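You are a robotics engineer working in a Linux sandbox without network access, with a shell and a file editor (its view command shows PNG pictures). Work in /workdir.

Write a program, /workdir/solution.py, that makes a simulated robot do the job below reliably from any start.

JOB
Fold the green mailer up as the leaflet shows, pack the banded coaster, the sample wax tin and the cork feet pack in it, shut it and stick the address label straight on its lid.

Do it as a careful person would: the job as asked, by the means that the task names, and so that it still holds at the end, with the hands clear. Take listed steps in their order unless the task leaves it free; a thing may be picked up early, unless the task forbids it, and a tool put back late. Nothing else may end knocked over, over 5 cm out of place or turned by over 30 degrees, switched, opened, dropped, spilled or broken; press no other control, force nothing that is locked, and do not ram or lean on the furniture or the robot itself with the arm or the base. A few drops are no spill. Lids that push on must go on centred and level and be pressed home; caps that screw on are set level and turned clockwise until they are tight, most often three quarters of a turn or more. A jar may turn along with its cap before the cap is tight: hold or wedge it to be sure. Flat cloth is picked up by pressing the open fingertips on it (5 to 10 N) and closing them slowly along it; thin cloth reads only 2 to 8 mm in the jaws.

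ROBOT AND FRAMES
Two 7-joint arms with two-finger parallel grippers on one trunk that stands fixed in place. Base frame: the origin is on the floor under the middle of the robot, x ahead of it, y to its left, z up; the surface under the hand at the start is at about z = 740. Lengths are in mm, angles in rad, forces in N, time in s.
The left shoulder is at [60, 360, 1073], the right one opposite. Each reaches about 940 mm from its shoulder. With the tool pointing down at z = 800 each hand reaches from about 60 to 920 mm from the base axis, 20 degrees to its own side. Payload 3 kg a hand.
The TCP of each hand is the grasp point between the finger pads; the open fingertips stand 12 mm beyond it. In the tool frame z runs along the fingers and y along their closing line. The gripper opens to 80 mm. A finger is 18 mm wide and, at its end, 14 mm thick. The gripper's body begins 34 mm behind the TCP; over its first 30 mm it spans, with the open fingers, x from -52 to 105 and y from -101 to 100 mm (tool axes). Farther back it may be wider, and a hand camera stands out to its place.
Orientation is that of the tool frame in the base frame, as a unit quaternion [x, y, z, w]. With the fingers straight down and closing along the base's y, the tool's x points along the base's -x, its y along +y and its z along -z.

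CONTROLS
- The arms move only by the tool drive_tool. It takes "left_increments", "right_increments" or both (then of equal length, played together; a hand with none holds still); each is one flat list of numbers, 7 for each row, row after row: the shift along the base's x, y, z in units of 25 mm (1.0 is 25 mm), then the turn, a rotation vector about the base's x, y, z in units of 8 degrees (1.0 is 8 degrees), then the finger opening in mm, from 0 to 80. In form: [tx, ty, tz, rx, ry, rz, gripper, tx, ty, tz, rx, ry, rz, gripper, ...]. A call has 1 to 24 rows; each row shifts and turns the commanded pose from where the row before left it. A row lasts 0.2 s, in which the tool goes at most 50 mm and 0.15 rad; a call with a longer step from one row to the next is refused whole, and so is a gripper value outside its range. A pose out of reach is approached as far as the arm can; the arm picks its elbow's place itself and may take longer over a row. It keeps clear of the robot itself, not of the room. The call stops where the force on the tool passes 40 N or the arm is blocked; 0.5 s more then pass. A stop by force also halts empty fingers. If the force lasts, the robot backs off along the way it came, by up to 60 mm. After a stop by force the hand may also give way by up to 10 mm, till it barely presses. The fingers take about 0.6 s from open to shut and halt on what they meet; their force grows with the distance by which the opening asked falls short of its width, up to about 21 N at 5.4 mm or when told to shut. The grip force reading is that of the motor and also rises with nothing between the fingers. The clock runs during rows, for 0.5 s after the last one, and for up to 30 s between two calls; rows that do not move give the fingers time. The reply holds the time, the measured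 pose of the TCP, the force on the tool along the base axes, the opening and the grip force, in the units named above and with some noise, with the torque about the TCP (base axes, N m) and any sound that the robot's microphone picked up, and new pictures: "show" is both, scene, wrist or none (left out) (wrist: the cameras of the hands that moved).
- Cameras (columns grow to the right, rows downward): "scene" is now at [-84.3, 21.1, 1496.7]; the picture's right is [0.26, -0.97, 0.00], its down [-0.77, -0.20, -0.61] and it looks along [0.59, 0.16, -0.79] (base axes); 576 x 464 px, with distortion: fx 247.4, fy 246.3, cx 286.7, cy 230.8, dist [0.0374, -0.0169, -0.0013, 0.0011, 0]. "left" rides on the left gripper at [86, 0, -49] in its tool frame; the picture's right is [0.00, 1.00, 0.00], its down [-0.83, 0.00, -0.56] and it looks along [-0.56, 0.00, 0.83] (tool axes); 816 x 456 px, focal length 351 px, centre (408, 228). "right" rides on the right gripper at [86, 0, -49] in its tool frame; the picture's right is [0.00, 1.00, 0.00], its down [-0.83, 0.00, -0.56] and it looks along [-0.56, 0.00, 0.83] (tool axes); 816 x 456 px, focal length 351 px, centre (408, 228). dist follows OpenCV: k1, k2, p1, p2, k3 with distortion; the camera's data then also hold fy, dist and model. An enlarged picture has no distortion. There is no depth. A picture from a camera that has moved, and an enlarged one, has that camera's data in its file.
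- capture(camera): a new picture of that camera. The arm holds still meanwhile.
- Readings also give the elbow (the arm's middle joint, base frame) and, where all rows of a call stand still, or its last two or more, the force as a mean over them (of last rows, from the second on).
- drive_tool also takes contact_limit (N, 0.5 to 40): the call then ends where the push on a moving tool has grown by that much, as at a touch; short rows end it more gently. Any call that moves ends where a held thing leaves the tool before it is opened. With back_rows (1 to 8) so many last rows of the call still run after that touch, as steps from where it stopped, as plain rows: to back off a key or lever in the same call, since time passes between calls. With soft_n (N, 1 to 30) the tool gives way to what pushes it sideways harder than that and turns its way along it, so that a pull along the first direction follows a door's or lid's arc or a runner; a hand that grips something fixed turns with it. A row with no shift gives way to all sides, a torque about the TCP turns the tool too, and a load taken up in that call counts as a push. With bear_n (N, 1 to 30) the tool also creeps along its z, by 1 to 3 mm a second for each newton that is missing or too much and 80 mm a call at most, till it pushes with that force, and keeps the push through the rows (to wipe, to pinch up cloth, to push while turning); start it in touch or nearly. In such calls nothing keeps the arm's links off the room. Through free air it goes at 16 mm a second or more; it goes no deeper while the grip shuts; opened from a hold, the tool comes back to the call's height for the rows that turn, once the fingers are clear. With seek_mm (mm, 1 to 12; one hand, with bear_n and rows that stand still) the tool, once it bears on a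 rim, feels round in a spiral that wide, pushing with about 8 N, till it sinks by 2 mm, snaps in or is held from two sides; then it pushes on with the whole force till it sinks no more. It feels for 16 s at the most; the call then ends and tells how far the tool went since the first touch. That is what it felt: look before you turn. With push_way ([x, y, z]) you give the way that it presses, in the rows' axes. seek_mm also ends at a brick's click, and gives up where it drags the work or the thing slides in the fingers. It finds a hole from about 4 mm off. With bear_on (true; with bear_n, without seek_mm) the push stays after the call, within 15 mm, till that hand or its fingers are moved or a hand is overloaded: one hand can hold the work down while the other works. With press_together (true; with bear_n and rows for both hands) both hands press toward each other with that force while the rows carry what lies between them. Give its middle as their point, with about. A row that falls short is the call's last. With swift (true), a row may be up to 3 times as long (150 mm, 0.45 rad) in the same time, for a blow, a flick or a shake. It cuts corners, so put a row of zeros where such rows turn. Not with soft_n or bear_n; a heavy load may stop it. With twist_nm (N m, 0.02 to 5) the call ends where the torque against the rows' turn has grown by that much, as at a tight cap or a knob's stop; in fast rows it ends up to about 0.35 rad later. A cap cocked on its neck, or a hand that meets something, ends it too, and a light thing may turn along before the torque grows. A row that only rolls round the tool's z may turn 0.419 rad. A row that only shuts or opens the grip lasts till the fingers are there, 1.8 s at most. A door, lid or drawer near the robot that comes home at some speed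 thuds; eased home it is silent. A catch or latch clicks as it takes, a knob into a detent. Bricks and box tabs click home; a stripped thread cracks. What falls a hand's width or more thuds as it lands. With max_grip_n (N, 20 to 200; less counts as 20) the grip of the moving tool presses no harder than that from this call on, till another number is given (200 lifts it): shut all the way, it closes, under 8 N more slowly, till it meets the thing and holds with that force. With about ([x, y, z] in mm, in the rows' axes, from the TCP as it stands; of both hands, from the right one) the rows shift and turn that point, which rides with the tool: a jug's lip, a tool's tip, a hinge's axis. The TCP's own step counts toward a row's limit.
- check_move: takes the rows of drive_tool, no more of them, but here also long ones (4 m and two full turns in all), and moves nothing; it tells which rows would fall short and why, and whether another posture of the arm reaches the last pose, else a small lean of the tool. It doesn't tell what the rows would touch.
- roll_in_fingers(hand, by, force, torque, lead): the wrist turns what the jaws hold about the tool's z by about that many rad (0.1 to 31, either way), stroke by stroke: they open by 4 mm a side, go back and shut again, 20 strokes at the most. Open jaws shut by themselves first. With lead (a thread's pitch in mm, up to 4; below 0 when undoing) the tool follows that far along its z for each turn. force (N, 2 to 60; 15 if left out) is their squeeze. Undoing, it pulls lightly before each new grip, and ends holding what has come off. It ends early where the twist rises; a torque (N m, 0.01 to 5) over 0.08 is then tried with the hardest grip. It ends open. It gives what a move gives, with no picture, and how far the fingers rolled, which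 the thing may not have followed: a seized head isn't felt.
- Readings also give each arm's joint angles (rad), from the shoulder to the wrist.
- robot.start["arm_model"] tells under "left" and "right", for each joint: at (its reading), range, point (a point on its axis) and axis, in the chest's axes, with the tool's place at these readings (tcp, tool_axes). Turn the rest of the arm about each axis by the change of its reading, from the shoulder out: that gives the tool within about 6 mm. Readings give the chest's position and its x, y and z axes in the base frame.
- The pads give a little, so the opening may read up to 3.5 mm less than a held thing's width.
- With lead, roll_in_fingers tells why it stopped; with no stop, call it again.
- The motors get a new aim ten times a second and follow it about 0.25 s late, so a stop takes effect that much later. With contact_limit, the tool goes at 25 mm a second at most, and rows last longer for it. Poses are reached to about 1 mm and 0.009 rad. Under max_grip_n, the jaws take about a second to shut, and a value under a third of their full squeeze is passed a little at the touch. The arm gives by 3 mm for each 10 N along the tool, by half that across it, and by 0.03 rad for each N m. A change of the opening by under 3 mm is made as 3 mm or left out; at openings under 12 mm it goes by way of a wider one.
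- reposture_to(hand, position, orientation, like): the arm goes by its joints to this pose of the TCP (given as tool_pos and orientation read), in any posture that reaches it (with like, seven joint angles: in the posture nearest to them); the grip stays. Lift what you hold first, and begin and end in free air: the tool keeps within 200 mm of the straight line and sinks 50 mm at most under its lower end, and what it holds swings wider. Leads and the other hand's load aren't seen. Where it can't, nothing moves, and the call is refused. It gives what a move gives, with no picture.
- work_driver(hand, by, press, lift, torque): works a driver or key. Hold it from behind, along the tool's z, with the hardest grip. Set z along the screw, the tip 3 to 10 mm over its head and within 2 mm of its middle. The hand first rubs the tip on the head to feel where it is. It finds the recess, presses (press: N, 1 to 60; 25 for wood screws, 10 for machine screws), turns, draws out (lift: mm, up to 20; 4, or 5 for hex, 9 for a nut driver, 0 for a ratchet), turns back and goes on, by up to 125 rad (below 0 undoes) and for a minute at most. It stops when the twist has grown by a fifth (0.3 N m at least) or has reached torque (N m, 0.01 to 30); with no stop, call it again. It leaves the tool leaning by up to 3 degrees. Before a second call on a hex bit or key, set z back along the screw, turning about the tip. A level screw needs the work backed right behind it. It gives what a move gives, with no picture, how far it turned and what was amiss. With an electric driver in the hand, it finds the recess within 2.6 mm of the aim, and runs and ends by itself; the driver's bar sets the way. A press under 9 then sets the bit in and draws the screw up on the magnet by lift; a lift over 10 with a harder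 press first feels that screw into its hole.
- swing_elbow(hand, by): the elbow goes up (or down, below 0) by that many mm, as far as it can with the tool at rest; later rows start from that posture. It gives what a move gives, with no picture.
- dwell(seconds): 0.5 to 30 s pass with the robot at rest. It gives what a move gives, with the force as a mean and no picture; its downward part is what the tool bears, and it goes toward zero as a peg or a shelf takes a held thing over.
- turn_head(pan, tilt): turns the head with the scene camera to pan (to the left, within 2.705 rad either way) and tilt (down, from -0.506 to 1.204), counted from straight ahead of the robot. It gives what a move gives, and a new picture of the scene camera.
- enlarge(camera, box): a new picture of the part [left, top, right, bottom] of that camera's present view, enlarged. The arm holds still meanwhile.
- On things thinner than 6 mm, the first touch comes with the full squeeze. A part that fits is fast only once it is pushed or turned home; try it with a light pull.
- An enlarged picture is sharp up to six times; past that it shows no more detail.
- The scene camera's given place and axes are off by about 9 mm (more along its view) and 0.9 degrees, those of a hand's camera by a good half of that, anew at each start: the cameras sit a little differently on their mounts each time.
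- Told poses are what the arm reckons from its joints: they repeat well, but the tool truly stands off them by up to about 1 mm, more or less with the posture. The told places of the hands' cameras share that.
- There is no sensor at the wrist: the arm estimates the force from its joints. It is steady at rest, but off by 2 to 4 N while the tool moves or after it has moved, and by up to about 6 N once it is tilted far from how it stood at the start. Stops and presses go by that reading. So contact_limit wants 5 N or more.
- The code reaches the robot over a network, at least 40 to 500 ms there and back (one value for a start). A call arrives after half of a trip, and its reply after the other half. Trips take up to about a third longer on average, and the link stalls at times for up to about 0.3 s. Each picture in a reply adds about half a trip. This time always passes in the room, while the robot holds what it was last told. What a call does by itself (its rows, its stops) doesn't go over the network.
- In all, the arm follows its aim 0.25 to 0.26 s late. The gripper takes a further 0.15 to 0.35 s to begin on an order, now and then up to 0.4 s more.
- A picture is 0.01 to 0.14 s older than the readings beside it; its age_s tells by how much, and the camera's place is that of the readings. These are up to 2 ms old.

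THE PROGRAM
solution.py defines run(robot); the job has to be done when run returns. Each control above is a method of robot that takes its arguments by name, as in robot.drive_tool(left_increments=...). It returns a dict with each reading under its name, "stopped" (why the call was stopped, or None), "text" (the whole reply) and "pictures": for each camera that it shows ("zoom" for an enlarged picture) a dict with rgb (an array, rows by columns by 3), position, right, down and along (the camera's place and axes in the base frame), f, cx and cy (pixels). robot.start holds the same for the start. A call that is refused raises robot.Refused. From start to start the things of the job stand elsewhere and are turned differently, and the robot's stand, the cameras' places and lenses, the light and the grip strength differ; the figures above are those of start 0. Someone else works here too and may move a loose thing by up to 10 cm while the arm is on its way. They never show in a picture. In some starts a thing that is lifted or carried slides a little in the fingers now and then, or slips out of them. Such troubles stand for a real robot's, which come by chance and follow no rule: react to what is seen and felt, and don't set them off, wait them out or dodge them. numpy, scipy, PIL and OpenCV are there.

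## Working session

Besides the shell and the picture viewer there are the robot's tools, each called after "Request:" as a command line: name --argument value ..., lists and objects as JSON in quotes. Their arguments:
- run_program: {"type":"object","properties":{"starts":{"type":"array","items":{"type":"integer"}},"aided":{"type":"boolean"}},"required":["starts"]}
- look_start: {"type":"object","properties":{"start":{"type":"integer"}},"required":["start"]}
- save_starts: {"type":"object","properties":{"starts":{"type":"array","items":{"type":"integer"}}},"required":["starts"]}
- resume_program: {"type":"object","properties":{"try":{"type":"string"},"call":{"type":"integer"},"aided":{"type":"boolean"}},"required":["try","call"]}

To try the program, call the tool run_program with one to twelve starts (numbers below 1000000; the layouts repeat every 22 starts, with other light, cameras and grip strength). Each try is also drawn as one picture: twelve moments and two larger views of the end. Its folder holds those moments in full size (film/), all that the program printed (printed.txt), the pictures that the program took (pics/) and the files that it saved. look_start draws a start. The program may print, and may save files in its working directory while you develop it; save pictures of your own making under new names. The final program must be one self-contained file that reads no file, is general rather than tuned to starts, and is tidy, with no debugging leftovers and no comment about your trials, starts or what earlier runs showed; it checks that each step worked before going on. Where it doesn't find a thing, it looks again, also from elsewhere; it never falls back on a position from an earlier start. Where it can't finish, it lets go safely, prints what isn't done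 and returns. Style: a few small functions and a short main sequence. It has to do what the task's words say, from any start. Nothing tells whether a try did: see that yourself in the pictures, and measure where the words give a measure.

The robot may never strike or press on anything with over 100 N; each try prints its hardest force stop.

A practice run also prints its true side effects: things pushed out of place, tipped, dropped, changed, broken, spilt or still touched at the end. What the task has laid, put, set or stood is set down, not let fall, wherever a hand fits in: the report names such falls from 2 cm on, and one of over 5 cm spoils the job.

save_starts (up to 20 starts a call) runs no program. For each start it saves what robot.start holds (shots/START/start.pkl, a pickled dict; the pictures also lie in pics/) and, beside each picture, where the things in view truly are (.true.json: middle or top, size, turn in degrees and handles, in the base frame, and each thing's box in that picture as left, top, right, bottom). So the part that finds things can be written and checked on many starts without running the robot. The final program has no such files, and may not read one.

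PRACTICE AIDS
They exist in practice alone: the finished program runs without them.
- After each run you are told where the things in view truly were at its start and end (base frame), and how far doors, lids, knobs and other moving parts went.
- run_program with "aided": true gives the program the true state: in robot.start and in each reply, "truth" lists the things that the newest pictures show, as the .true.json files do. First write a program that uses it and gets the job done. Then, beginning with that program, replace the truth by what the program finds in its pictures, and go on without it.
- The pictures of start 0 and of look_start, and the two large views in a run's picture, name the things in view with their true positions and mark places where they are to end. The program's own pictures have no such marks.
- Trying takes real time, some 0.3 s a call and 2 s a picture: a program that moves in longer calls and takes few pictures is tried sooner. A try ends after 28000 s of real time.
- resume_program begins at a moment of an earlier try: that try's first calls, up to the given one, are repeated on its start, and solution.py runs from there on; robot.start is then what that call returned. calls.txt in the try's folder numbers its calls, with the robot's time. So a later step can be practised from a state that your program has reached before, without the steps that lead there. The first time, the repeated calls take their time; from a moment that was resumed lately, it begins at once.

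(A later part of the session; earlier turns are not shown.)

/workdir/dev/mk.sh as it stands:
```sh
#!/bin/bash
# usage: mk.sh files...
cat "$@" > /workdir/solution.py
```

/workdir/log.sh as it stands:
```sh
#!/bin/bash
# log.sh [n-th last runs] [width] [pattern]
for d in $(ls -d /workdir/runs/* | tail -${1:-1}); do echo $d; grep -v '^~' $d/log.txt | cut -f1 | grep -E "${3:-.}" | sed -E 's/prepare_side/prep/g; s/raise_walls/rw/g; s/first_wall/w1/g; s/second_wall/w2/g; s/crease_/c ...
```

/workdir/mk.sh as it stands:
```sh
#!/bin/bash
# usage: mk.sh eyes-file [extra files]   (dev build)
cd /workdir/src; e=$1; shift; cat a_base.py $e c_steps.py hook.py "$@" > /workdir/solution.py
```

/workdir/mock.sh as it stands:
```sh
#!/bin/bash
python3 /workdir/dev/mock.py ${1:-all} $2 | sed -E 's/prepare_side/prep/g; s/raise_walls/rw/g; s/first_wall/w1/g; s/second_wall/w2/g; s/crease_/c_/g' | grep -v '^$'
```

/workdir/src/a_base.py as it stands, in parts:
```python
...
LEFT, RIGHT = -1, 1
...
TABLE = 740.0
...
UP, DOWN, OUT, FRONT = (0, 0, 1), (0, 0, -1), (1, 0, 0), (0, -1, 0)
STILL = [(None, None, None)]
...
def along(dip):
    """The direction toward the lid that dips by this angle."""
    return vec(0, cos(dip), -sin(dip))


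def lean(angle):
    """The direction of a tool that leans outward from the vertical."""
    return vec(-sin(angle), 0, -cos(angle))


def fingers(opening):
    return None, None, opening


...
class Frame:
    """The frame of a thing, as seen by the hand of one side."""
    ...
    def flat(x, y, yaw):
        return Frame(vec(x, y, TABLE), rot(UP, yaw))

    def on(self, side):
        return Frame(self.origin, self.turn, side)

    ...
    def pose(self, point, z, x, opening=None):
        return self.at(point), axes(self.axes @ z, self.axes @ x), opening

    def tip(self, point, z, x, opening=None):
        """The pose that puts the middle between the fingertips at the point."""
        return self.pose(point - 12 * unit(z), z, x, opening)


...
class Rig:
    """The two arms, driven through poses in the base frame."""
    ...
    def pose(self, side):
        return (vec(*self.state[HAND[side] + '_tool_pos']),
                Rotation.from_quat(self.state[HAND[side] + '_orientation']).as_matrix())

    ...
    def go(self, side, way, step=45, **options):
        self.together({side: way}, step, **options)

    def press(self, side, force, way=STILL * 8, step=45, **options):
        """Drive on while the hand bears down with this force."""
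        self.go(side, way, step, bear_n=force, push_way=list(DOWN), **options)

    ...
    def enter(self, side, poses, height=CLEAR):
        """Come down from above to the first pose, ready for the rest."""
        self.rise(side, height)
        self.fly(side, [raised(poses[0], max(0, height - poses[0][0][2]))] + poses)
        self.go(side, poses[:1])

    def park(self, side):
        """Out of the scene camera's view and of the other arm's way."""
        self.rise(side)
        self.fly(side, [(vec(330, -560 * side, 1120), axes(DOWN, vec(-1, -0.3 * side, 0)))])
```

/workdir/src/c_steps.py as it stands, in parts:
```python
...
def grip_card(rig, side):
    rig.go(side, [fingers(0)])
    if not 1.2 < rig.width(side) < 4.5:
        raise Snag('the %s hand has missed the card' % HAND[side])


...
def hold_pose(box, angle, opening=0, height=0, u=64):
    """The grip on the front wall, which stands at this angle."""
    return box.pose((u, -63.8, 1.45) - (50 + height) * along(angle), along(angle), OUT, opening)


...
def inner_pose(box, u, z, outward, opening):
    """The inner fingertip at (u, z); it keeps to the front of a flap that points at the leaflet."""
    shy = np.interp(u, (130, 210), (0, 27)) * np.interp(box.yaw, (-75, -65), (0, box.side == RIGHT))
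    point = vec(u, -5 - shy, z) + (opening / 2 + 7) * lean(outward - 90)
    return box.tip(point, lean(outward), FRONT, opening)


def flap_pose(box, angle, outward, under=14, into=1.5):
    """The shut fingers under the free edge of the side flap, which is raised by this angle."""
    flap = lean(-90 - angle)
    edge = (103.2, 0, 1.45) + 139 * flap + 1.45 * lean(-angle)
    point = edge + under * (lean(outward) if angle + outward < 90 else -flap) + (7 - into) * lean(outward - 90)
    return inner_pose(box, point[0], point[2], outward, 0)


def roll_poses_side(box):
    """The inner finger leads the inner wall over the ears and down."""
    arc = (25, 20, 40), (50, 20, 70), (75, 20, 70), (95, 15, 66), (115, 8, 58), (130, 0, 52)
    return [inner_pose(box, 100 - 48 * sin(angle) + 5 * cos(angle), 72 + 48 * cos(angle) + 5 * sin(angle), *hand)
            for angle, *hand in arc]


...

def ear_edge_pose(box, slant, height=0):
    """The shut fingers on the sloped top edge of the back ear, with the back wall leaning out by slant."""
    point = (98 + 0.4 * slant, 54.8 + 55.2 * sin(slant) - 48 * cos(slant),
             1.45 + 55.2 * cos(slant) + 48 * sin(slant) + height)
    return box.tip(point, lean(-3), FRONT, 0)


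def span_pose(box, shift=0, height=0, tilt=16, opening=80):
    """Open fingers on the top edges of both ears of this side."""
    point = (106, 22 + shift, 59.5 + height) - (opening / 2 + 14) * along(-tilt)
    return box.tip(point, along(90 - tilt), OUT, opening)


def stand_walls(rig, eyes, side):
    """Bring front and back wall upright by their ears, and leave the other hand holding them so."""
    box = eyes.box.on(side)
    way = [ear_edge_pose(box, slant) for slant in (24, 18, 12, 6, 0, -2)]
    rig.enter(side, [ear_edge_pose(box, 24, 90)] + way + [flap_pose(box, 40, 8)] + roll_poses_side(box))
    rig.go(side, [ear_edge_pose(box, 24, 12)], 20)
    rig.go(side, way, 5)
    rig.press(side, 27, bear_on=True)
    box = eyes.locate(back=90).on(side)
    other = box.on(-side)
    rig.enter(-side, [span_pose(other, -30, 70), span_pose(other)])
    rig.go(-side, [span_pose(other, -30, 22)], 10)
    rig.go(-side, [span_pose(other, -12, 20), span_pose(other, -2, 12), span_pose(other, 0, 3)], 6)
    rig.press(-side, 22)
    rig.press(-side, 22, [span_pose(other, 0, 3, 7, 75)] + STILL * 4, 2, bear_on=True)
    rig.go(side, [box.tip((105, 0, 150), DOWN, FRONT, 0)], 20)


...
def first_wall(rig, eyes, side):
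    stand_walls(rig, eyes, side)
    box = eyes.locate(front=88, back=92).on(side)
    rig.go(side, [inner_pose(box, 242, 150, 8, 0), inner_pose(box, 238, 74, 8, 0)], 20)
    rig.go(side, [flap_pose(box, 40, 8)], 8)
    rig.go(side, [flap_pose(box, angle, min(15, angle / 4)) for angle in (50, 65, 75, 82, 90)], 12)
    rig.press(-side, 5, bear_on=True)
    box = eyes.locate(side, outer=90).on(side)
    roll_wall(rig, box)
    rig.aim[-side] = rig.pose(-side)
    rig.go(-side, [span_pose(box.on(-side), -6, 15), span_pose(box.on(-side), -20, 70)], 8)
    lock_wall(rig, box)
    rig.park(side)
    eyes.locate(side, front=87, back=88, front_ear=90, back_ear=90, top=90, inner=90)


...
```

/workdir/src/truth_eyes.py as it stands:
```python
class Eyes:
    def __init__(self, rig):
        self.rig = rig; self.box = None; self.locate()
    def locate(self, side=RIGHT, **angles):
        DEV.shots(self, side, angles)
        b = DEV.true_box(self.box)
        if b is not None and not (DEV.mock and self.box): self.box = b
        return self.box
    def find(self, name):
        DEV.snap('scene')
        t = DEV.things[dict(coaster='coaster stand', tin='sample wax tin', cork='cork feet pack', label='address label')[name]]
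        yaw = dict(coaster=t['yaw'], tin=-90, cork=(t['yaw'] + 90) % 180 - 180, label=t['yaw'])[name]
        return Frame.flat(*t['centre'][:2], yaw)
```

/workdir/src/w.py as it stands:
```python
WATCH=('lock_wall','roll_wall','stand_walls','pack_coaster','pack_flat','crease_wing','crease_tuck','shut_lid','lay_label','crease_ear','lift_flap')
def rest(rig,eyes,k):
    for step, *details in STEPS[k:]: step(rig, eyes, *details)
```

Request:
resume_program --try "102_start1" --call 67 --aided true

```text
start 1: the program ran to its end; ended at 289 s after 114 calls; force stops 1, the hardest at 47 N; side effects: pk box right side is still touched; pk box right inner is still touched; pk box left front ear is still touched; picture: runs/105_start1/film.png
truly, at the start (base frame, mm): green mailer middle [410.0, 85.0, 741.0], turned -99.0 degrees; banded coaster middle [322.0, 318.0, 791.0], turned -90.0 degrees; green mailer inside top [414.0, 84.0, 743.0], turned -99.0 degrees; sample wax tin middle [341.0, 425.0, 748.0], turned -175.0 degrees; cork feet pack middle [503.0, 432.0, 748.0], turned 126.0 degrees; address label middle [426.0, -325.0, 815.0], turned -77.0 degrees; green mailer left inner wall middle [443.0, 292.0, 741.0], turned to 0.0 degrees (shut 90.0, open 0.0); green mailer left wall top middle [437.0, 257.0, 741.0], turned to 0.0 degrees (shut 90.0, open 0.0); coaster stand middle [322.0, 318.0, 748.0], turned -80.0 degrees; green mailer tuck flap middle [693.0, 40.0, 741.0], turned to -0.0 degrees (shut 90.0, open 0.0); green mailer right lid wing middle [584.0, -61.0, 741.0], turned to 0.0 degrees (shut 90.0, open 0.0); green mailer left outer wall middle [432.0, 220.0, 741.0], turned to 0.0 degrees (shut 90.0, open 0.0); green mailer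 lid middle [601.0, 55.0, 741.0], turned to -0.0 degrees (shut 90.0, open 0.0); green mailer left front ear middle [335.0, 227.0, 741.0], turned to -0.0 degrees (shut 90.0, open 0.0); green mailer left back ear middle [525.0, 197.0, 741.0], turned to 0.0 degrees (shut 90.0, open 0.0); mailer leaflet middle [650.0, -335.0, 873.0], turned -94.0 degrees
truly, at the end (base frame, mm): green mailer middle [466.0, 82.0, 741.0], turned -101.0 degrees; banded coaster middle [322.0, 318.0, 791.0], turned -90.0 degrees; green mailer inside top [470.0, 81.0, 743.0], turned -101.0 degrees; sample wax tin middle [341.0, 425.0, 748.0], turned -175.0 degrees; address label middle [426.0, -325.0, 815.0], turned -77.0 degrees; green mailer left front ear middle [442.0, 192.0, 781.0], turned to 84.0 degrees (shut 90.0, open 0.0); green mailer right inner wall middle [452.0, 11.0, 801.0], turned to 98.0 degrees (shut 90.0, open 0.0); green mailer right wall top middle [446.0, -19.0, 812.0], turned to 17.7 degrees (shut 90.0, open 0.0); green mailer right outer wall middle [446.0, -20.0, 775.0], turned to 89.2 degrees (shut 90.0, open 0.0); green mailer right front ear middle [401.0, -7.0, 781.0], turned to 90.3 degrees (shut 90.0, open 0.0); green mailer left outer wall middle [493.0, 216.0, 746.0], turned to 8.3 degrees (shut 90.0, open 0.0); green mailer left wall top middle [501.0, 251.0, 752.0], turned to 0.4 degrees (shut 90.0, open 0.0); green mailer left back ear middle [532.0, 171.0, 781.0], turned to 87.8 degrees (shut 90.0, open 0.0); green mailer front wall middle [394.0, 96.0, 773.0], turned to 73.1 degrees (shut 90.0, open 0.0); green mailer back wall middle [540.0, 67.0, 773.0], turned to 71.1 degrees (shut 90.0, open 0.0); green mailer left inner wall middle [508.0, 287.0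, 757.0], turned to 0.2 degrees (shut 90.0, open 0.0)
truly, parts that move: green mailer left inner wall turns from 90 (shut) to 0 (open) degrees: 0 at the start, 0 to 0.2 on the way, 0.2 at the end; green mailer left wall top turns from 90 (shut) to 0 (open) degrees: 0 at the start, 0 to 0.5 on the way, 0.4 at the end; green mailer tuck flap turns from 90 (shut) to 0 (open) degrees: -0 at the start, -0 to 0.3 on the way, 0.3 at the end; green mailer right lid wing turns from 90 (shut) to 0 (open) degrees: 0 at the start, 0 to 0.3 on the way, 0.3 at the end; green mailer left outer wall turns from 90 (shut) to 0 (open) degrees: 0 at the start, 0 to 21.6 on the way, 8.3 at the end; green mailer lid turns from 90 (shut) to 0 (open) degrees: -0 at the start, -0.5 to -0 on the way, -0.5 at the end; green mailer left front ear turns from 90 (shut) to 0 (open) degrees: -0 at the start, -0 to 86.1 on the way, 84 at the end; green mailer left back ear turns from 90 (shut) to 0 (open) degrees: 0 at the start, 0 to 152.7 on the way, 87.8 at the end
```

```bash
cd /workdir; ./log.sh 1 150
```

```text
/workdir/runs/105_start1
#1 c_ear:1 | BW=57 FW=87 LBE=153 LFE=86 ROW=2 RWT=10 | [408, 70, 803] -99.0 22 L [-1 -2  0] 0.0 R [0 0 0] 2.5 
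#4 c_ear:3 | FW=87 LBE=89 LFE=86 ROW=2 RWT=10 | [408, 70, 803] -99.0 22 L [0 0 0] 0.0 R [1 1 1] 2.5 
@13  |  | [428, 80, 741] -99.0 0 L [ 0  0 -2] 0.0 R [-1  0  1] 44.1
@19 rest/prep | BW=59 FW=77 LBE=88 LFE=86 | [430, 80, 742] -99.0 0 L [ 0 -1  0] 2.3 R [0 1 3] 44.1
#26 rest/prep:4 | BW=61 FW=87 LBE=88 LFE=85 LOW=22 RFE=150 | [432, 89, 779] -99.0 22 L [-2 -2  3] 2.3 R [2 1 4] 0.0 
#29 rest/prep:4 | FW=87 LBE=88 LFE=85 LOW=21 RFE=87 | [432, 89, 780] -99.0 22 L [ 0 -2  2] 2.3 R [ 0 -1  3] 0.0 
#32 rest/prep:4 | BW=59 FW=87 LBE=88 LFE=85 LOW=22 RBE=154 RFE=87 | [432, 89, 779] -99.0 21 L [-1 -2  0] 2.3 R [0 0 3] 0.0 
#35 rest/prep:4 | FW=87 LBE=88 LFE=85 LOW=21 RBE=89 RFE=87 | [432, 89, 780] -99.0 22 L [-1 -1  0] 2.3 R [ 0 -2  1] 0.0 
#37 rest/prep:6 | BW=59 FW=87 LBE=88 LFE=85 LOW=21 RBE=89 RFE=87 | [432, 89, 780] -99.0 22 L [-1  0  0] 2.3 R [-1  0  0] 0.0 
#40 rest/prep:6 | BW=59 FW=87 LBE=88 LFE=85 LOW=21 RFE=87 | [432, 89, 780] -99.0 22 L [0 0 0] 2.3 R [0 1 2] 0.0 
#42 rest/prep:6 | BW=59 FW=87 LBE=88 LFE=85 LOW=21 | [432, 89, 780] -99.0 22 L [0 0 0] 2.3 R [ 0 -1  3] 0.0 
#44 rest/prep:6 | BW=59 FW=87 LBE=88 LFE=85 LOW=21 RFE=87 | [432, 89, 780] -99.0 22 L [-2  0 -1] 2.3 R [2 0 0] 0.0 
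#46 rest/prep:6 | FW=87 LBE=88 LFE=85 LOW=22 RBE=89 RFE=87 RIW=4 ROW=9 RWT=5 | [432, 89, 780] -99.0 22 L [-2 -1  1] 2.3 R [ 1  0 -1] 0.0 
#48 rest/prep:6 | FW=87 LBE=88 LFE=85 LOW=16 RBE=89 RFE=87 RIW=10 ROW=17 RWT=11 | [432, 86, 770] -99.0 16 L [-3 -2  1] 2.3 R [3 2 1] 0.0 
#50 rest/prep:6 | FW=87 LBE=88 LFE=85 LOW=9 RBE=89 RFE=86 RIW=9 ROW=38 RWT=10 | [431, 82, 756] -99.0 8 L [-2 -2  0] 2.3 R [2 2 3] 0.0 
#52 rest/prep:6 | BW=60 FW=87 LBE=88 LFE=85 LOW=9 RBE=89 RFE=86 RIW=6 ROW=58 RWT=7 | [431, 81, 742] -99.0 0 L [-1 -1  2] 2.3 R [2 0 2] 0.0 
#54 rest/prep:6 | BW=60 FW=87 LBE=88 LFE=85 LOW=9 RBE=89 RFE=87 RIW=6 ROW=71 RWT=7 | [431, 81, 742] -99.0 0 L [-1 -1  1] 2.3 R [1 0 2] 0.0 
#56 rest/prep:6 | BW=60 FW=87 LBE=88 LFE=85 LOW=9 RBE=89 RFE=88 RIW=6 ROW=79 RWT=6 | [431, 81, 742] -99.0 0 L [-1 -1  2] 2.3 R [0 0 2] 0.0 
#58 rest/prep:6 | BW=60 FW=87 LBE=88 LFE=85 LOW=9 RBE=89 RFE=89 RIW=5 ROW=87 RWT=6 | [431, 81, 742] -99.0 0 L [ 0 -1  1] 2.3 R [ 2 -1  1] 0.0 
@68 rest/prep |  | [450, 78, 741] -99.0 0 L [-1 -1 -1] 43.7 R [-1 -1  2] 0.0
#72 rest/w1:1 | BW=62 FW=68 RBE=89 RFE=86 ROW=44 | [450, 78, 741] -99.0 0 L [-1  0  0] 43.7 R [1 0 1] 0.0 
#74 rest/w1:1 | BW=62 FW=68 RBE=89 RFE=86 ROW=44 | [450, 78, 741] -99.0 0 L [0 0 0] 43.7 R [-1 -1  2] 0.0 
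#76 rest/w1:1 | BW=88 FW=67 RBE=98 RFE=86 ROW=44 | [452, 77, 741] -98.0 0 L [ 0 -1 -1] 43.7 R [1 0 4] 0.0 
#78 rest/w1:1 | BW=72 FW=68 LBE=88 RBE=89 RFE=86 ROW=38 | [454, 76, 741] -98.0 0 L [ 0  0 -1] 43.7 R [0 0 3] 0.0 
@79 rest/w1 | BW=72 FW=68 LBE=88 RBE=89 RFE=86 ROW=37 | [454, 76, 741] -98.0 0 L [ 0  0 -1] 43.7 R [0 0 3] 0.0
#84 rest/w1:1 | BW=74 FW=66 LBE=88 LFE=85 LOW=8 RBE=91 RFE=86 ROW=35 | [454, 76, 742] -97.0 0 L [ 0 -1  0] 79.7 R [ 0 -3 20] 0.0 
#86 rest/w1:1 | BW=74 FW=66 LBE=88 LFE=85 LOW=8 RBE=91 RFE=86 ROW=35 | [454, 76, 742] -97.0 0 L [ 0 -1 -1] 79.7 R [ 1 -3 20] 0.0 
#88 rest/w1:1 | BW=74 FW=67 LBE=88 LFE=85 LOW=8 RBE=88 RFE=80 ROW=33 | [463, 80, 742] -102.0 0 L [ 1 -2  0] 79.7 R [ 1 -3 20] 0.0 
#90 rest/w1:1 | BW=75 FW=66 LBE=88 LFE=85 LOW=8 RBE=88 RFE=80 ROW=33 | [464, 80, 741] -102.0 0 L [-5 -3 24] 79.7 R [ 0 -2 19] 0.0 
#92 rest/w1:1 | BW=73 FW=74 LBE=88 LFE=85 LOW=8 RBE=89 RFE=78 ROW=33 | [464, 80, 741] -102.0 0 L [-2 -4 20] 74.7 R [ 3  2 20] 0.0 
#94 rest/w1:1 | BW=72 FW=75 LBE=88 LFE=85 LOW=8 RBE=86 RFE=76 | [463, 79, 742] -102.0 0 L [-3 -1 24] 74.7 R [0 1 1] 0.0 
@95 rest/w1 | BW=72 FW=75 LBE=88 LFE=85 LOW=8 RBE=86 RFE=76 | [463, 79, 742] -102.0 0 L [-3 -1 24] 74.7 R [0 1 1] 0.0
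@103 rest/w1 | BW=72 FW=75 LBE=88 LFE=85 LOW=8 RBE=88 RFE=89 RIW=3 ROW=87 RWT=4 | [463, 79, 742] -102.0 0 L [ 2 -2  5] 74.7 R [2 0 1] 0.0
#108 rest/w1:8 | BW=71 FW=74 LBE=88 LFE=85 LOW=8 RFE=97 RIW=94 ROW=92 RWT=19 | [465, 80, 741] -102.0 0 L [1 0 6] 74.7 R [ 3 -2 36] 52.0 
#110 NOTE rest/w1:8 ['stopped in row 6 (right hand): the force on the tool passed its limit at 47 N (the readings are from after the stop); the comman
#110 rest/w1:8 | BW=71 FW=73 LBE=88 LFE=84 LOW=8 RFE=92 RIW=103 ROW=91 RWT=13 | [466, 82, 742] -101.0 0 L [-1  0  2] 74.7 R [2 3 8] 42.3 
SNAG a move was stopped: stopped in row 6 (right hand): the force on the tool passed its limit at 47 N (the readings are from after the stop); the com
| BW=71 FW=73 LBE=88 LFE=84 LOW=8 RFE=92 RIW=96 ROW=91 RWT=18 | [466, 82, 741] -101.0 0 L [-1  0  2] 74.7 R [2 3 8] 42.3
```

```bash
cd /workdir && python3 - <<'E'
p='src/c_steps.py'; s=open(p).read()
old=s[s.index("def ear_edge_pose("):s.index("def span_pose(")]
s=s.replace(old,'''def ear_grip_pose(box, wall, opening=0, away=0):
    """The grip on the back ear, with the back wall at this angle."""
    point = (99.8, 63.8, 1.45) - 46 * along(180 - wall) - 44 * along(90 - wall)
    return box.pose(point - away * along(165 - wall), along(165 - wall), FRONT, opening)


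''')
old=s[s.index("    way = [ear_edge_pose(box, slant)"):s.index("    box = eyes.locate(back=90)")]
s=s.replace(old,'''    way = [ear_grip_pose(box, wall) for wall in (62, 72, 82, 91)]
    rig.enter(side, [ear_grip_pose(box, 62, 30, 70)] + way + [flap_pose(box, 40, 8)] + roll_poses_side(box))
    rig.go(side, [ear_grip_pose(box, 62, 30)], 15)
    grip_card(rig, side)
    rig.press(side, 6, way[1:], 8)
    rig.press(side, 22, bear_on=True)
''')
s=s.replace("""    rig.go(side, [box.tip((105, 0, 150), DOWN, FRONT, 0)], 20)""","""    rig.go(side, [fingers(22)] + STILL + [ear_grip_pose(box, 91, 22, 50), box.tip((105, 0, 150), DOWN, FRONT, 0)], 20)""")
open(p,'w').write(s)
E
./mk.sh truth_eyes.py w.py; ./mock.sh 1,4,6,0; grep -E "^[~#@](5[89]|6[0-9]) " runs/105_start1/log.txt | cut -c1-60;  sed -n '1,3p;125,137p' runs/105_start1/calls.txt; wc -l runs/105_start1/calls.txt
```

```text
L1 [label/smooth_label:9 t=580 n=290] prep/tip_up:1> l:coas/cam 3; prep/lift_flap:10> l:coas/cam 3; w1/stand_walls:7> r:j7 0.02; w1:3> r:sing 0.10; w1:4> r:sing 0.11; w1:5> r:sing 0.11; w1:12> r:sink -228
L4 [label/smooth_label:9 t=581 n=290] w2/lift_flap:8> l:j4 0.00; w2/lift_flap:10> l:j4 0.01
L6 [label/smooth_label:9 t=580 n=290] prep/lift_flap:8> r:j4 0.03; prep:8> r:j4 0.02; w1/stand_walls:4> r:sing 0.12; w1/stand_walls:7> r:j7 0.03; w1:3> r:j4 0.00, r:sing 0.08; w1:4> r:j4 0.02, r:sing 0.06; w1:5> r:sing 0.08; w1/roll_wall:2> r:sing 0.12; w1:12> r:sink -230
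L0 [label/smooth_label:9 t=580 n=290] rw/seize_front:3> r:sing 0.08; rw/seize_front:5> r:sing 0.05; prep/lift_flap:8> r:leaf/body 6; w1/stand_walls:11> l:j4 0.03; w1:3> r:leaf/Body -2; w1:4> r:leaf/body 3; w1:5> r:leaf/Body 6; w2/lift_flap:8> l:j4 0.02; w2/lift_flap:10> l:j4 0.03
#58 rest/prepare_side:6 | BW=60 FW=87 LBE=88 LFE=85 LOW=9 RB
~61 rest/prepare_side:8  L [-1 -1  3] 2.3 R [-1 -1 -1] 0.0 	
~62 rest/prepare_side:12  L [-1 -1  1] 2.3 R [-1  0  2] 0.0 
~63 rest/prepare_side:13  L [ 0 -1 -1] 43.7 R [-1  0  2] 0.0
~64 rest/prepare_side:13  L [-1 -1 -2] 43.7 R [-1 -1  2] 0.0
~65 rest/prepare_side:14  L [ 0  0 -2] 43.7 R [1 2 0] 0.0 	 
~66 rest/prepare_side:14  L [-1 -2  0] 43.7 R [-2  1  2] 0.0
~67 rest/prepare_side:15  L [ 0 -1 -1] 43.7 R [ 1 -1  2] 0.0
~68 rest/prepare_side:15  L [-1 -1 -1] 43.7 R [-1 -1  2] 0.0
@68 rest/prepare_side |  | [450, 78, 741] -99.0 0 L [-1 -1 -
1 1.3 s drive_tool
2 3.5 s reposture_to
3 9.2 s reposture_to
125 222.7 s drive_tool
126 222.8 s capture
127 226.5 s dwell
128 228.8 s drive_tool
129 230.3 s drive_tool
130 232.2 s drive_tool
131 233.7 s drive_tool
132 235.1 s drive_tool
133 238.0 s reposture_to
134 239.6 s drive_tool
135 241.5 s reposture_to
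136 241.6 s capture
137 241.7 s enlarge
181 runs/105_start1/calls.txt
```

```bash
cd /workdir && python3 - <<'E'
p='src/c_steps.py'; s=open(p).read()
s=s.replace("""    rig.enter(side, [ear_grip_pose(box, 62, 30, 70)] + way + [flap_pose(box, 40, 8)] + roll_poses_side(box))""","""    rig.enter(side, [ear_grip_pose(box, 62, 30, 70)] + way)""")
s=s.replace("[ear_grip_pose(box, 91, 22, 50), box.tip((105, 0, 150), DOWN, FRONT, 0)], 20)","[ear_grip_pose(box, 91, 22, 50), box.tip((170, -20, 170), lean(8), FRONT, 0)], 20)")
s=s.replace("""    rig.go(side, [inner_pose(box, 242, 150, 8, 0), inner_pose(box, 238, 74, 8, 0)], 20)
    rig.go(side, [flap_pose(box, 40, 8)], 8)
    rig.go(side, [flap_pose(box, angle, min(15, angle / 4)) for angle in (50, 65, 75, 82, 90)], 12)
""","""    beside = [inner_pose(box, 242, 150, 8, 0), inner_pose(box, 238, 74, 8, 0)]
    way = [flap_pose(box, angle, min(15, angle / 4.5)) for angle in (40, 50, 65, 75, 82, 90)]
    rig.enter(side, beside + way + roll_poses_side(box), TABLE + 180)
    rig.go(side, beside[1:], 20)
    rig.go(side, way, 10)
""")
open(p,'w').write(s)
E
./mk.sh truth_eyes.py w.py; ./mock.sh 1,4,6,0
cat > src/t.py <<'E'
WATCH+=('step',)
def step(rig,side,way): rig.go(side,way,20)
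def main(robot):
    rig=Rig(robot); rig.opening[LEFT]=0; rig.opening[RIGHT]=0; box=DEV.box=Frame.flat(431,81,-99).on(LEFT); side=LEFT
    step(rig,side,STILL)
    step(rig,side,[fingers(44)]+STILL)
    step(rig,side,[hold_pose(box,78,44,45)])
    step(rig,side,[hold_pose(box,78,44,90)])
    rig.park(RIGHT)
    step(rig,side,STILL)
    rig.park(LEFT)
    rest(rig,Eyes(rig),3)
E
./mk.sh truth_eyes.py w.py t.py
```

```text
L1 [label/smooth_label:9 t=582 n=291] prep/tip_up:1> l:coas/cam 3; prep/lift_flap:10> l:coas/cam 3; w1/stand_walls:7> r:j7 0.02
L4 [label/smooth_label:9 t=583 n=291] w2/lift_flap:8> l:j4 0.00; w2/lift_flap:10> l:j4 0.01
L6 [label/smooth_label:9 t=582 n=291] prep/lift_flap:8> r:j4 0.03; prep:8> r:j4 0.02; w1/stand_walls:4> r:sing 0.12; w1/stand_walls:7> r:j7 0.03; w1:5> r:j4 0.01; w1:6> r:j4 0.02, r:sing 0.07; w1:7> r:sing 0.07; w1/roll_wall:2> r:sing 0.09; w2/hold_front:2> r:sink -163
L0 [label/smooth_label:9 t=582 n=291] rw/seize_front:3> r:sing 0.08; rw/seize_front:5> r:sing 0.05; prep/lift_flap:8> r:leaf/body 6; w1/stand_walls:11> l:j4 0.03; w1:6> r:leaf/Body -2; w1:7> r:leaf/body 2, r:leaf/Body 7; w2/lift_flap:8> l:j4 0.02; w2/lift_flap:10> l:j4 0.03
```

Request:
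resume_program --try "105_start1" --call 129 --aided true

```text
start 1: the program ran to its end; ended at 395 s after 157 calls; force stops 0; side effects: pk coaster is still touched; picture: runs/106_start1/film.png
truly, at the start (base frame, mm): green mailer middle [410.0, 85.0, 741.0], turned -99.0 degrees; banded coaster middle [322.0, 318.0, 791.0], turned -90.0 degrees; green mailer inside top [414.0, 84.0, 743.0], turned -99.0 degrees; sample wax tin middle [341.0, 425.0, 748.0], turned -175.0 degrees; cork feet pack middle [503.0, 432.0, 748.0], turned 126.0 degrees; address label middle [426.0, -325.0, 815.0], turned -77.0 degrees; green mailer left inner wall middle [443.0, 292.0, 741.0], turned to 0.0 degrees (shut 90.0, open 0.0); green mailer left wall top middle [437.0, 257.0, 741.0], turned to 0.0 degrees (shut 90.0, open 0.0); coaster stand middle [322.0, 318.0, 748.0], turned -80.0 degrees; green mailer tuck flap middle [693.0, 40.0, 741.0], turned to -0.0 degrees (shut 90.0, open 0.0); green mailer right lid wing middle [584.0, -61.0, 741.0], turned to 0.0 degrees (shut 90.0, open 0.0); green mailer left outer wall middle [432.0, 220.0, 741.0], turned to 0.0 degrees (shut 90.0, open 0.0); green mailer lid middle [601.0, 55.0, 741.0], turned to -0.0 degrees (shut 90.0, open 0.0); green mailer left front ear middle [335.0, 227.0, 741.0], turned to -0.0 degrees (shut 90.0, open 0.0); green mailer left back ear middle [525.0, 197.0, 741.0], turned to 0.0 degrees (shut 90.0, open 0.0); mailer leaflet middle [650.0, -335.0, 873.0], turned -94.0 degrees
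truly, at the end (base frame, mm): green mailer middle [456.0, 78.0, 741.0], turned -101.0 degrees; banded coaster middle [321.0, 318.0, 1041.0], turned -88.0 degrees; green mailer inside top [460.0, 78.0, 743.0], turned -101.0 degrees; sample wax tin middle [341.0, 425.0, 748.0], turned -175.0 degrees; cork feet pack middle [503.0, 432.0, 748.0], turned 126.0 degrees; address label middle [426.0, -325.0, 815.0], turned -77.0 degrees; coaster stand middle [322.0, 318.0, 748.0], turned -80.0 degrees; green mailer left lid wing middle [543.0, 181.0, 872.0], turned to -0.7 degrees (shut 90.0, open 0.0); green mailer left wall top middle [475.0, 177.0, 808.0], turned to 91.0 degrees (shut 90.0, open 0.0); green mailer tuck flap middle [523.0, 66.0, 963.0], turned to 0.2 degrees (shut 90.0, open 0.0); green mailer left front ear middle [440.0, 184.0, 774.0], turned to 89.6 degrees (shut 90.0, open 0.0); green mailer left outer wall middle [475.0, 180.0, 775.0], turned to 89.6 degrees (shut 90.0, open 0.0); green mailer left inner wall middle [474.0, 173.0, 775.0], turned to 88.4 degrees (shut 90.0, open 0.0); green mailer lid middle [521.0, 66.0, 871.0], turned to -0.5 degrees (shut 90.0, open 0.0); green mailer front wall middle [393.0, 90.0, 775.0], turned to 88.9 degrees (shut 90.0, open 0.0); green mailer left back ear middle [510.0, 170.0, 774.0], turned to 89.6 degrees (shut 90.0, open 0.0)
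truly, parts that move: green mailer left inner wall turns from 90 (shut) to 0 (open) degrees: 0 at the start, 0 to 108 on the way, 88.4 at the end; green mailer left wall top turns from 90 (shut) to 0 (open) degrees: 0 at the start, 0 to 98.5 on the way, 91 at the end; green mailer tuck flap turns from 90 (shut) to 0 (open) degrees: -0 at the start, -0 to 0.3 on the way, 0.2 at the end; green mailer right lid wing turns from 90 (shut) to 0 (open) degrees: 0 at the start, -3.4 to 0.3 on the way, -1.3 at the end; green mailer left outer wall turns from 90 (shut) to 0 (open) degrees: 0 at the start, 0 to 90.3 on the way, 89.6 at the end; green mailer lid turns from 90 (shut) to 0 (open) degrees: -0 at the start, -2.9 to -0 on the way, -0.5 at the end; green mailer left front ear turns from 90 (shut) to 0 (open) degrees: -0 at the start, -0 to 89.9 on the way, 89.6 at the end; green mailer left back ear turns from 90 (shut) to 0 (open) degrees: 0 at the start, 0 to 152.7 on the way, 89.6 at the end
```

```bash
cd /workdir; ./log.sh 1 150
```

```text
/workdir/runs/106_start1
#1 step:0 | BW=61 FW=78 LBE=88 LFE=85 LOW=9 RFE=86 | [430, 81, 742] -99.0 0 L [ 0 -1  2] 2.3 R [-1  0  2] 0.0 
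#3 step:0 | BW=62 FW=68 LBE=88 LFE=85 LOW=9 RFE=86 ROW=45 | [450, 78, 741] -99.0 0 L [ 0 -2  0] 43.8 R [-1  0  2] 0.0 
#5 step:0 | BW=62 FW=68 LBE=88 LFE=85 LOW=9 RFE=86 ROW=45 | [450, 78, 741] -99.0 0 L [-1  0 -1] 43.8 R [-1 -2  2] 0.0 
#7 step:0 | BW=62 FW=68 LBE=88 LFE=85 LOW=9 RBE=89 RFE=86 ROW=45 | [450, 78, 741] -99.0 0 L [ 0 -1  0] 43.8 R [0 0 1] 0.0 
#11 step:0 | BW=62 FW=68 LBE=88 LFE=85 LOW=9 RFE=86 | [450, 78, 741] -99.0 0 L [ 0 -1  0] 43.8 R [-1 -1  3] 0.0 
@14  |  | [450, 78, 741] -99.0 0 L [0 0 0] 43.8 R [1 0 0] 0.0
#18 rest/w1:1 | BW=62 FW=68 RBE=89 RFE=86 ROW=45 | [450, 78, 741] -99.0 0 L [ 0  0 -1] 43.8 R [ 0 -2  2] 30.0 
#20 rest/w1:1 | BW=62 FW=68 LBE=88 RBE=89 RFE=86 ROW=44 | [450, 78, 741] -99.0 0 L [ 0 -1 -1] 43.8 R [2 1 2] 30.0 
#22 rest/w1:1 | BW=62 FW=68 LBE=88 RBE=90 RFE=86 ROW=44 | [450, 78, 741] -99.0 0 L [ 0 -1 -1] 43.8 R [0 0 2] 2.6 
#24 rest/w1:1 | BW=90 FW=67 LBE=88 RBE=89 RFE=86 ROW=39 | [453, 79, 743] -100.0 2 L [0 0 0] 43.8 R [0 1 2] 2.6 
#26 rest/w1:1 | BW=92 FW=67 LBE=88 RBE=89 RFE=86 ROW=38 | [453, 79, 741] -100.0 0 L [0 0 0] 43.8 R [ 6 -2 22] 2.5 
@27 rest/w1 | BW=92 FW=67 LBE=88 RBE=89 RFE=86 ROW=38 | [453, 79, 741] -100.0 0 L [0 0 0] 43.8 R [ 6 -2 22] 2.5
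#32 rest/w1:1 | BW=92 FW=67 LBE=88 LFE=85 RBE=90 RFE=86 ROW=38 | [453, 79, 741] -100.0 0 L [ 1 -1 -1] 79.8 R [ 4 -2 21] 2.6 
#34 rest/w1:1 | BW=92 FW=67 LBE=88 LFE=85 LOW=8 RBE=90 RFE=86 ROW=38 | [453, 79, 741] -100.0 0 L [0 0 0] 79.8 R [ 4 -1 21] 2.6 
#36 rest/w1:1 | BW=92 FW=84 LBE=88 LFE=85 LOW=8 RBE=90 RFE=86 ROW=38 | [453, 79, 741] -100.0 0 L [ 1 -3  0] 79.9 R [ 4 -1 21] 2.6 
#38 rest/w1:1 | BW=92 FW=87 LBE=88 LFE=85 LOW=8 RBE=90 RFE=86 ROW=38 | [453, 79, 741] -100.0 0 L [-5 -2 23] 80.0 R [ 3  0 21] 2.6 
#40 rest/w1:1 | BW=92 FW=89 LBE=88 LFE=85 LOW=8 RBE=90 RFE=86 ROW=38 | [453, 79, 741] -100.0 0 L [-4 -8 21] 75.1 R [ 3 -1 23] 2.6 
#42 rest/w1:1 | BW=92 FW=89 LBE=89 LFE=85 LOW=8 | [454, 79, 741] -100.0 0 L [-4 -7 21] 75.2 R [-1  0  0] 0.0 
@43 rest/w1 | BW=92 FW=89 LBE=89 LFE=85 LOW=8 | [454, 78, 741] -100.0 0 L [-4 -7 21] 75.2 R [-1  0  0] 0.0
@53 rest/w1 | BW=92 FW=87 LBE=89 LFE=85 LOW=8 RBE=90 RFE=89 RIW=6 RLW=-3 ROW=84 RWT=7 | [454, 78, 742] -100.0 0 L [-1 -2  6] 75.2 R [2 2 0] 0.0
#58 rest/w1:10 | BW=91 FW=85 LBE=92 LFE=85 LOW=8 RBE=90 RFE=89 RIW=44 ROW=88 RWT=88 | [456, 80, 741] -100.0 0 L [ 0 -3  7] 75.1 R [-2  1  4] 51.7 
#60 rest/w1:10 | BW=91 FW=86 LBE=88 LFE=85 LOW=8 RBE=90 RFE=90 RIW=67 ROW=89 RWT=96 | [457, 78, 742] -100.0 0 L [ 0 -1  6] 75.1 R [-4  1  1] 21.9 
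#63 rest/w1:13 | BW=83 FW=83 LBE=87 LFE=85 LOW=8 RBE=90 RFE=90 RIW=108 ROW=90 RWT=70 | [457, 79, 751] -100.0 5 L [ 1 -1 -1] 80.0 R [ 2 -2  7] 10.5 
#65 rest/w1:13 | BW=83 FW=83 LBE=87 LFE=85 LOW=8 RBE=90 RFE=90 RIW=109 ROW=90 RWT=72 | [457, 78, 742] -100.0 0 L [ 0 -1  0] 80.0 R [0 0 6] 9.3 
#67 NOTE rest/w1:13 ['heard: click, click']
#67 rest/w1:13 | BW=87 FW=87 LBE=87 LFE=85 LOW=8 RBE=90 RFE=90 RIW=96 ROW=90 RWT=84 | [457, 79, 742] -100.0 0 L [ 0 -1  0] 80.0 R [ 4 -1 29] 9.4 
#69 rest/w1:13 | BW=88 FW=87 LBE=87 LFE=85 LOW=8 RBE=90 RFE=90 RIW=90 ROW=90 RWT=90 | [457, 79, 741] -100.0 0 L [ 0 -1  0] 80.0 R [ 2 -1 28] 14.4 
#71 rest/w1:13 | BW=88 FW=87 LBE=87 LFE=85 LOW=8 RBE=90 RFE=90 RIW=90 ROW=90 RWT=89 | [457, 79, 741] -100.0 0 L [0 0 0] 80.0 R [0 1 1] 26.4 
@74 rest/w1 | BW=88 FW=87 LBE=87 LFE=85 LOW=8 | [457, 79, 741] -100.0 0 L [ 1 -1 -1] 80.0 R [0 2 2] 26.4
@81 rest/w2 | BW=88 FW=87 LBE=87 LFE=85 LOW=8 RBE=90 RFE=90 RIW=90 ROW=90 RWT=89 | [457, 78, 742] -101.0 0 L [-1 -1 -1] 80.0 R [2 1 5] 2.6
#87 rest/w2:4 | BW=88 FW=87 LFE=85 RBE=90 RFE=90 RIW=90 ROW=90 RWT=89 | [454, 67, 787] -101.0 26 L [ 0  0 -2] 80.0 R [ 0 -2  0] 2.6 
#90 rest/w2:4 | BW=88 FW=87 RBE=90 RFE=90 RIW=90 ROW=90 RWT=89 | [454, 67, 787] -101.0 26 L [-1 -1  0] 0.0 R [ 0 -1  0] 2.6 
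#92 rest/w2:4 | BW=88 FW=87 LOW=8 RBE=90 RFE=90 RIW=90 ROW=90 RWT=89 | [454, 67, 787] -101.0 26 L [0 0 0] 0.0 R [0 0 0] 2.6 
#94 rest/w2:4 | BW=88 FW=87 LOW=8 RBE=90 RFE=90 RIW=90 ROW=90 RWT=89 | [454, 67, 787] -101.0 26 L [-1 -1  0] 0.0 R [2 0 0] 2.6 
#96 rest/w2:4 | BW=88 FW=87 LOW=12 LWT=2 RBE=90 RFE=90 RIW=90 ROW=90 RWT=89 | [454, 67, 787] -101.0 26 L [-1 -1  0] 0.0 R [ 0 -1  2] 2.5 
#98 rest/w2:4 | FW=88 LFE=85 LIW=6 LOW=22 LWT=7 RBE=90 RFE=90 RIW=90 ROW=90 RWT=89 | [456, 72, 777] -101.0 20 L [-1  0 -1] 0.0 R [2 1 0] 2.6 
#100 rest/w2:4 | FW=88 LIW=8 LOW=38 LWT=9 RBE=90 RFE=90 RIW=90 ROW=90 RWT=89 | [456, 75, 759] -101.0 10 L [ 0 -1  2] 0.0 R [1 1 0] 2.5 
#102 rest/w2:4 | BW=88 FW=88 LIW=6 LOW=59 LWT=7 RBE=90 RFE=90 RIW=90 ROW=90 RWT=89 | [456, 78, 742] -101.0 0 L [-1 -1  0] 0.0 R [ 2 -1  0] 2.6 
#104 rest/w2:4 | FW=88 LFE=88 LIW=6 LOW=71 LWT=7 RFE=90 RIW=90 ROW=90 RWT=89 | [457, 78, 742] -101.0 0 L [-1  0  0] 0.0 R [3 2 0] 2.6 
#106 rest/w2:4 | FW=88 LFE=88 LIW=6 LOW=79 LWT=7 RFE=90 RIW=90 ROW=90 RWT=89 | [457, 78, 742] -101.0 0 L [-2 -1 -1] 0.0 R [1 0 2] 2.6 
#108 rest/w2:4 | FW=88 LFE=89 LIW=6 LOW=87 LWT=6 RFE=90 RIW=90 ROW=90 RWT=89 | [457, 78, 742] -101.0 0 L [-1 -1 -1] 0.0 R [ 2 -1  1] 2.6 
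@109 rest/w2 | FW=88 LFE=89 LIW=6 LOW=87 LWT=6 RFE=90 RIW=90 ROW=90 RWT=89 | [457, 78, 742] -101.0 0 L [-1 -1 -1] 0.0 R [ 2 -1  1] 2.6
#114 rest/w2:6 | BW=88 FW=87 LBE=89 LFE=89 LIW=30 LOW=88 LWT=98 RFE=90 RIW=90 ROW=90 RWT=89 | [457, 79, 742] -100.0 0 L [-1 -1  3] 52.5 R [-1 -1  1] 2
#116 rest/w2:6 | BW=88 FW=88 LBE=90 LFE=90 LIW=63 LOW=89 LWT=98 RFE=90 RIW=90 ROW=90 RWT=89 | [457, 78, 741] -101.0 0 L [0 0 2] 22.1 R [ 2 -1  2] 2.6 
#118 rest/w2:7 | BW=88 FW=87 LBE=90 LFE=90 LIW=108 LOW=90 LWT=72 RFE=90 RIW=90 ROW=90 RWT=89 | [457, 79, 742] -101.0 0 L [ 1 -1  8] 10.9 R [-2  0  2] 
#120 NOTE rest/w2:7 ['heard: click, click']
#120 rest/w2:7 | BW=89 FW=88 LBE=90 LFE=90 LIW=100 LOW=90 LWT=80 RFE=90 RIW=90 ROW=90 RWT=89 | [456, 78, 742] -101.0 0 L [0 0 0] 9.4 R [-1 -1  2] 2.6 
#122 rest/w2:7 | BW=89 FW=88 LBE=90 LFE=90 LIW=91 LOW=90 LWT=89 RFE=90 RIW=90 ROW=90 RWT=89 | [456, 78, 742] -101.0 0 L [-4 -3 28] 9.4 R [0 0 2] 2.6 
#124 rest/w2:7 | BW=89 FW=88 LBE=90 LFE=90 LIW=88 LOW=90 LWT=91 RFE=90 RIW=90 ROW=90 RWT=89 | [456, 78, 742] -101.0 0 L [ 0 -2 28] 14.4 R [0 0 2] 2.6 
#126 rest/w2:7 | BW=90 FW=88 LBE=90 LIW=88 LOW=90 LWT=91 RFE=90 RIW=90 ROW=90 RWT=89 | [457, 78, 743] -101.0 1 L [ 0 -2 -1] 26.4 R [1 0 2] 2.6 
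@133 rest/w2 |  | [456, 78, 741] -101.0 0 L [-1  1  0] 26.4 R [-1  1  2] 44.0
#138 rest/pack:1 | BW=89 FW=89 LFE=90 LIW=88 LOW=90 LWT=91 | [456, 78, 741] -101.0 0 L [ 1 -1  1] 48.4 R [1 0 0] 44.0 
#140 rest/pack:1 | BW=89 FW=89 LFE=90 LIW=88 LOW=90 LWT=91 RFE=90 | [456, 78, 741] -101.0 0 L [0 0 2] 48.4 R [1 1 2] 44.0 
#142 rest/pack:1 | BW=89 FW=89 LFE=90 LIW=88 LOW=90 LWT=91 RFE=90 | [456, 78, 741] -101.0 0 L [0 0 1] 11.6 R [1 1 2] 44.0 
#144 rest/pack:1 | BW=89 FW=89 LFE=90 LIW=88 LOW=90 LWT=91 | [456, 78, 741] -101.0 0 L [0 0 0] 11.6 R [1 1 2] 44.0 
#146 rest/pack:1 | BW=89 FW=89 LFE=90 LIW=88 LOW=90 LWT=91 | [456, 78, 741] -101.0 0 L [ 0 -1 -1] 11.6 R [0 0 1] 44.0 
#148 rest/pack:1 | FW=89 LFE=90 LIW=88 LOW=90 LWT=91 | [456, 78, 741] -101.0 0 L [0 0 0] 11.6 R [0 2 1] 44.0 
REFUSED rest/pack:1 reposture_to it found no way there; nothing moved [2.03, -1.1, -1.09, 2.44, -1.37, 1.51, 1.23]
REFUSED rest/pack:1 reposture_to it found no way there; nothing moved [-1.11, 1.1, 2.05, 2.44, -1.37, 1.51, 1.23]
REFUSED rest/pack:1 reposture_to it found no way there; nothing moved [-1.26, 0.88, 2.09, 2.46, -1.23, 1.29, 1.18]
REFUSED rest/pack:1 reposture_to it found no way there; nothing moved [1.88, -0.88, -1.05, 2.46, -1.23, 1.29, 1.18]
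REFUSED rest/pack:1 reposture_to it found no way there; nothing moved [2.16, -1.33, -1.09, 2.44, -1.49, 1.74, 1.25]
REFUSED rest/pack:1 reposture_to it found no way there; nothing moved [-0.98, 1.33, 2.06, 2.44, -1.49, 1.74, 1.25]
SNAG the left arm finds no way to its place
| FW=89 LFE=90 LIW=88 LOW=90 LWT=91 | [456, 78, 741] -101.0 0 L [0 0 0] 11.6 R [0 2 1] 44.0
```

```bash
cd /workdir && grep -E "^[~#]1(3[0-9]|4[0-9]) " runs/106_start1/log.txt | awk -F'\t' '{print substr($1,1,24), $2}'; cat dev/pk.py | cut -c1-220; grep -h REFUSED runs/*/log.txt | wc -l
```

```text
~130 rest/second_wall:9   [1.791, -0.852, -1.138, 2.3, -0.771, 1.365, 0.838] [-0.452, 0.763, 1.344, 2.328, -1.077, 0.93, 0.239]
~131 rest/second_wall:9   [0.468, -1.119, -0.796, 2.534, -0.696, 1.567, -0.241] [-0.452, 0.763, 1.344, 2.328, -1.077, 0.93, 0.239]
~132 rest/second_wall:10  [0.468, -1.119, -0.796, 2.534, -0.696, 1.567, -0.241] [-0.754, 0.737, 1.888, 2.18, -0.773, 1.321, 0.08]
~133 rest/second_wall:10  [0.468, -1.119, -0.796, 2.534, -0.696, 1.567, -0.241] [-2.438, 1.347, 2.281, 2.498, -0.852, 1.778, -0.07]
~137 rest/pack:1  L [1 0  [1.236, -1.127, -0.913, 2.567, -0.449, 1.749, -2.157] [-2.438, 1.346, 2.281, 2.498, -0.852, 1.778, -0.07]
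#138 rest/pack:1 | BW=89  [1.299, -0.997, -1.381, 2.791, -0.798, 1.328, -2.196] [-2.438, 1.346, 2.281, 2.498, -0.853, 1.778, -0.07]
#140 rest/pack:1 | BW=89  [1.463, -0.925, -1.672, 2.789, -0.972, 1.138, -2.171] [-2.436, 1.346, 2.281, 2.498, -0.852, 1.777, -0.07]
#142 rest/pack:1 | BW=89  [1.461, -0.925, -1.67, 2.791, -0.972, 1.138, -2.169] [-2.436, 1.344, 2.281, 2.498, -0.852, 1.777, -0.07]
#144 rest/pack:1 | BW=89  [1.391, -0.939, -1.559, 2.8, -0.908, 1.196, -2.187] [-2.436, 1.344, 2.281, 2.498, -0.852, 1.777, -0.07]
#146 rest/pack:1 | BW=89  [1.211, -1.098, -1.047, 2.69, -0.562, 1.593, -2.19] [-2.436, 1.344, 2.281, 2.498, -0.852, 1.777, -0.07]
#148 rest/pack:1 | FW=89  [1.223, -1.114, -0.904, 2.569, -0.44, 1.744, -2.169] [-2.436, 1.344, 2.281, 2.498, -0.852, 1.777, -0.07]
def down(p,yaw,grip,a=0):
    """tool down, closing along yaw (whichever way puts the camera toward the robot)"""
    y=V(cos(yaw),sin(yaw),0); y*=np.sign(y[1]+0.3*y[0]); z=V(0,0,-1)*cos(a)-y*sin(a)
    return np.asarray(p,float),frame(z,np.cross(y,z)),grip
def raised(pose,dz,grip=None): return pose[0]+V(0,0,dz),pose[1],pose[2] if grip is None else grip
def grasp(g,p,yaws,grip):
    """the first way to take a thing from above that suits the left arm"""
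    best=[]
    for pitch in (0,12,24):
        for yaw in yaws:
            y=V(cos(yaw),sin(yaw),0); y*=np.sign(y[1]+0.3*y[0])
            for sg in (1,-1):
                R=frame(-UP,np.cross(sg*y,-UP)); P=(V(*p),R@rot((0,-1,0),pitch),grip)
                C=postures(g.arms[-1],[high(P,1000),P],V(*g.r['left_joint angles']))
                if C: best.append((C[0][0]+pitch*0.2+(sg<0)*0.5+yaws.index(yaw)*3,pitch,P))
        if best and min(b[0] for b in best)<7+pitch*0.2: break
    c,pitch,P=min(best,key=lambda b:b[0]); print('grasp',round(c,1),pitch,P[1][:,0])
    return P,pitch
def pack_coaster(g,b,st):
    t=g.things['coaster stand']; P,pitch=grasp(g,(*t['centre'][:2],831),[t['yaw']],50)
    fly(g,-1,[high(P,1000),P]); g.go({-1:[raised(P,50)]}); g.go({-1:[P]},step=20); g.go({-1:[(None,None,0)]}); st('grip')
    g.go({-1:[raised(P,25,0)]},step=10); g.go({-1:[raised(P,170,0)]},step=25)
    foot=V(52,0,2.9)
    def held(th,up=0):
        e=V(-cos(th),0,sin(th)); n=V(sin(th),0,cos(th)); p,R,_=b.pose(foot+87*e+6*n+V(0,0,up),-e,FRONT); return p,R@rot((0,-1,0),pitch),0
    fly(g,-1,[held(80,180),held(66),b.tip((20,0,20),DN,FRONT)]); g.go({-1:[held(70,40),held(66,8)]},step=15); g.go({-1:[held(66,0)]},step=4); st('foot','foot')
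    def prop(th,a,c=12,w=80):
        z=V(sin(a),0,-cos(a)); y=V(cos(a),0,sin(a)); return b.tip(foot+95*V(-cos(th),0,sin(th))+c*z+w/2*y,z,FRONT,w)
    g.go({-1:[(None,None,w) for w in (18,26,34,42,50,58,66,74,80)]}); st('open','open')
    g.go({-1:[prop(42,18,16),prop(36,10,16)]},step=4); st('36'); g.go({-1:[prop(30,4,16)]},step=3); st('30')
    g.go({-1:[prop(24,0,15)]},step=3); st('24'); g.go({-1:[prop(18,0,7)]},step=2); st('18')
    p=prop(18,0,7); p=p[0]+b.A@V(-10,0,0),p[1],80; g.go({-1:[p]},step=2); st('7','7'); g.go({-1:[raised(p,150)]},step=20); st('laid','laid')
def pack_flat(g,b,st,name,yaws,w,spot,a):
    t=g.things[name]; P,pitch=grasp(g,(*t['centre'][:2],757),yaws,w+26)
    rise(g,-1,1000); fly(g,-1,[high(P,1000),P]); g.go({-1:[raised(P,50)]}); g.go({-1:[P]},step=20); g.go({-1:[(None,None,0)]}); st('grip')
    g.go({-1:[raised(P,245,0)]},step=25)
    z=V(-sin(a),0,-cos(a)); Q=b.pose(V(*spot)+V(0,0,w/2*sin(abs(a))+2)-17*z,z,FRONT,0)
    fly(g,-1,[high(Q,1000),Q]); g.go({-1:[raised(Q,20)]},step=25); g.go({-1:[Q]},step=8); st('set')
    g.go({-1:[(None,None,w+10),(None,),raised(Q,150,w+10)]},step=20); st('laid',name[:4])
6
```

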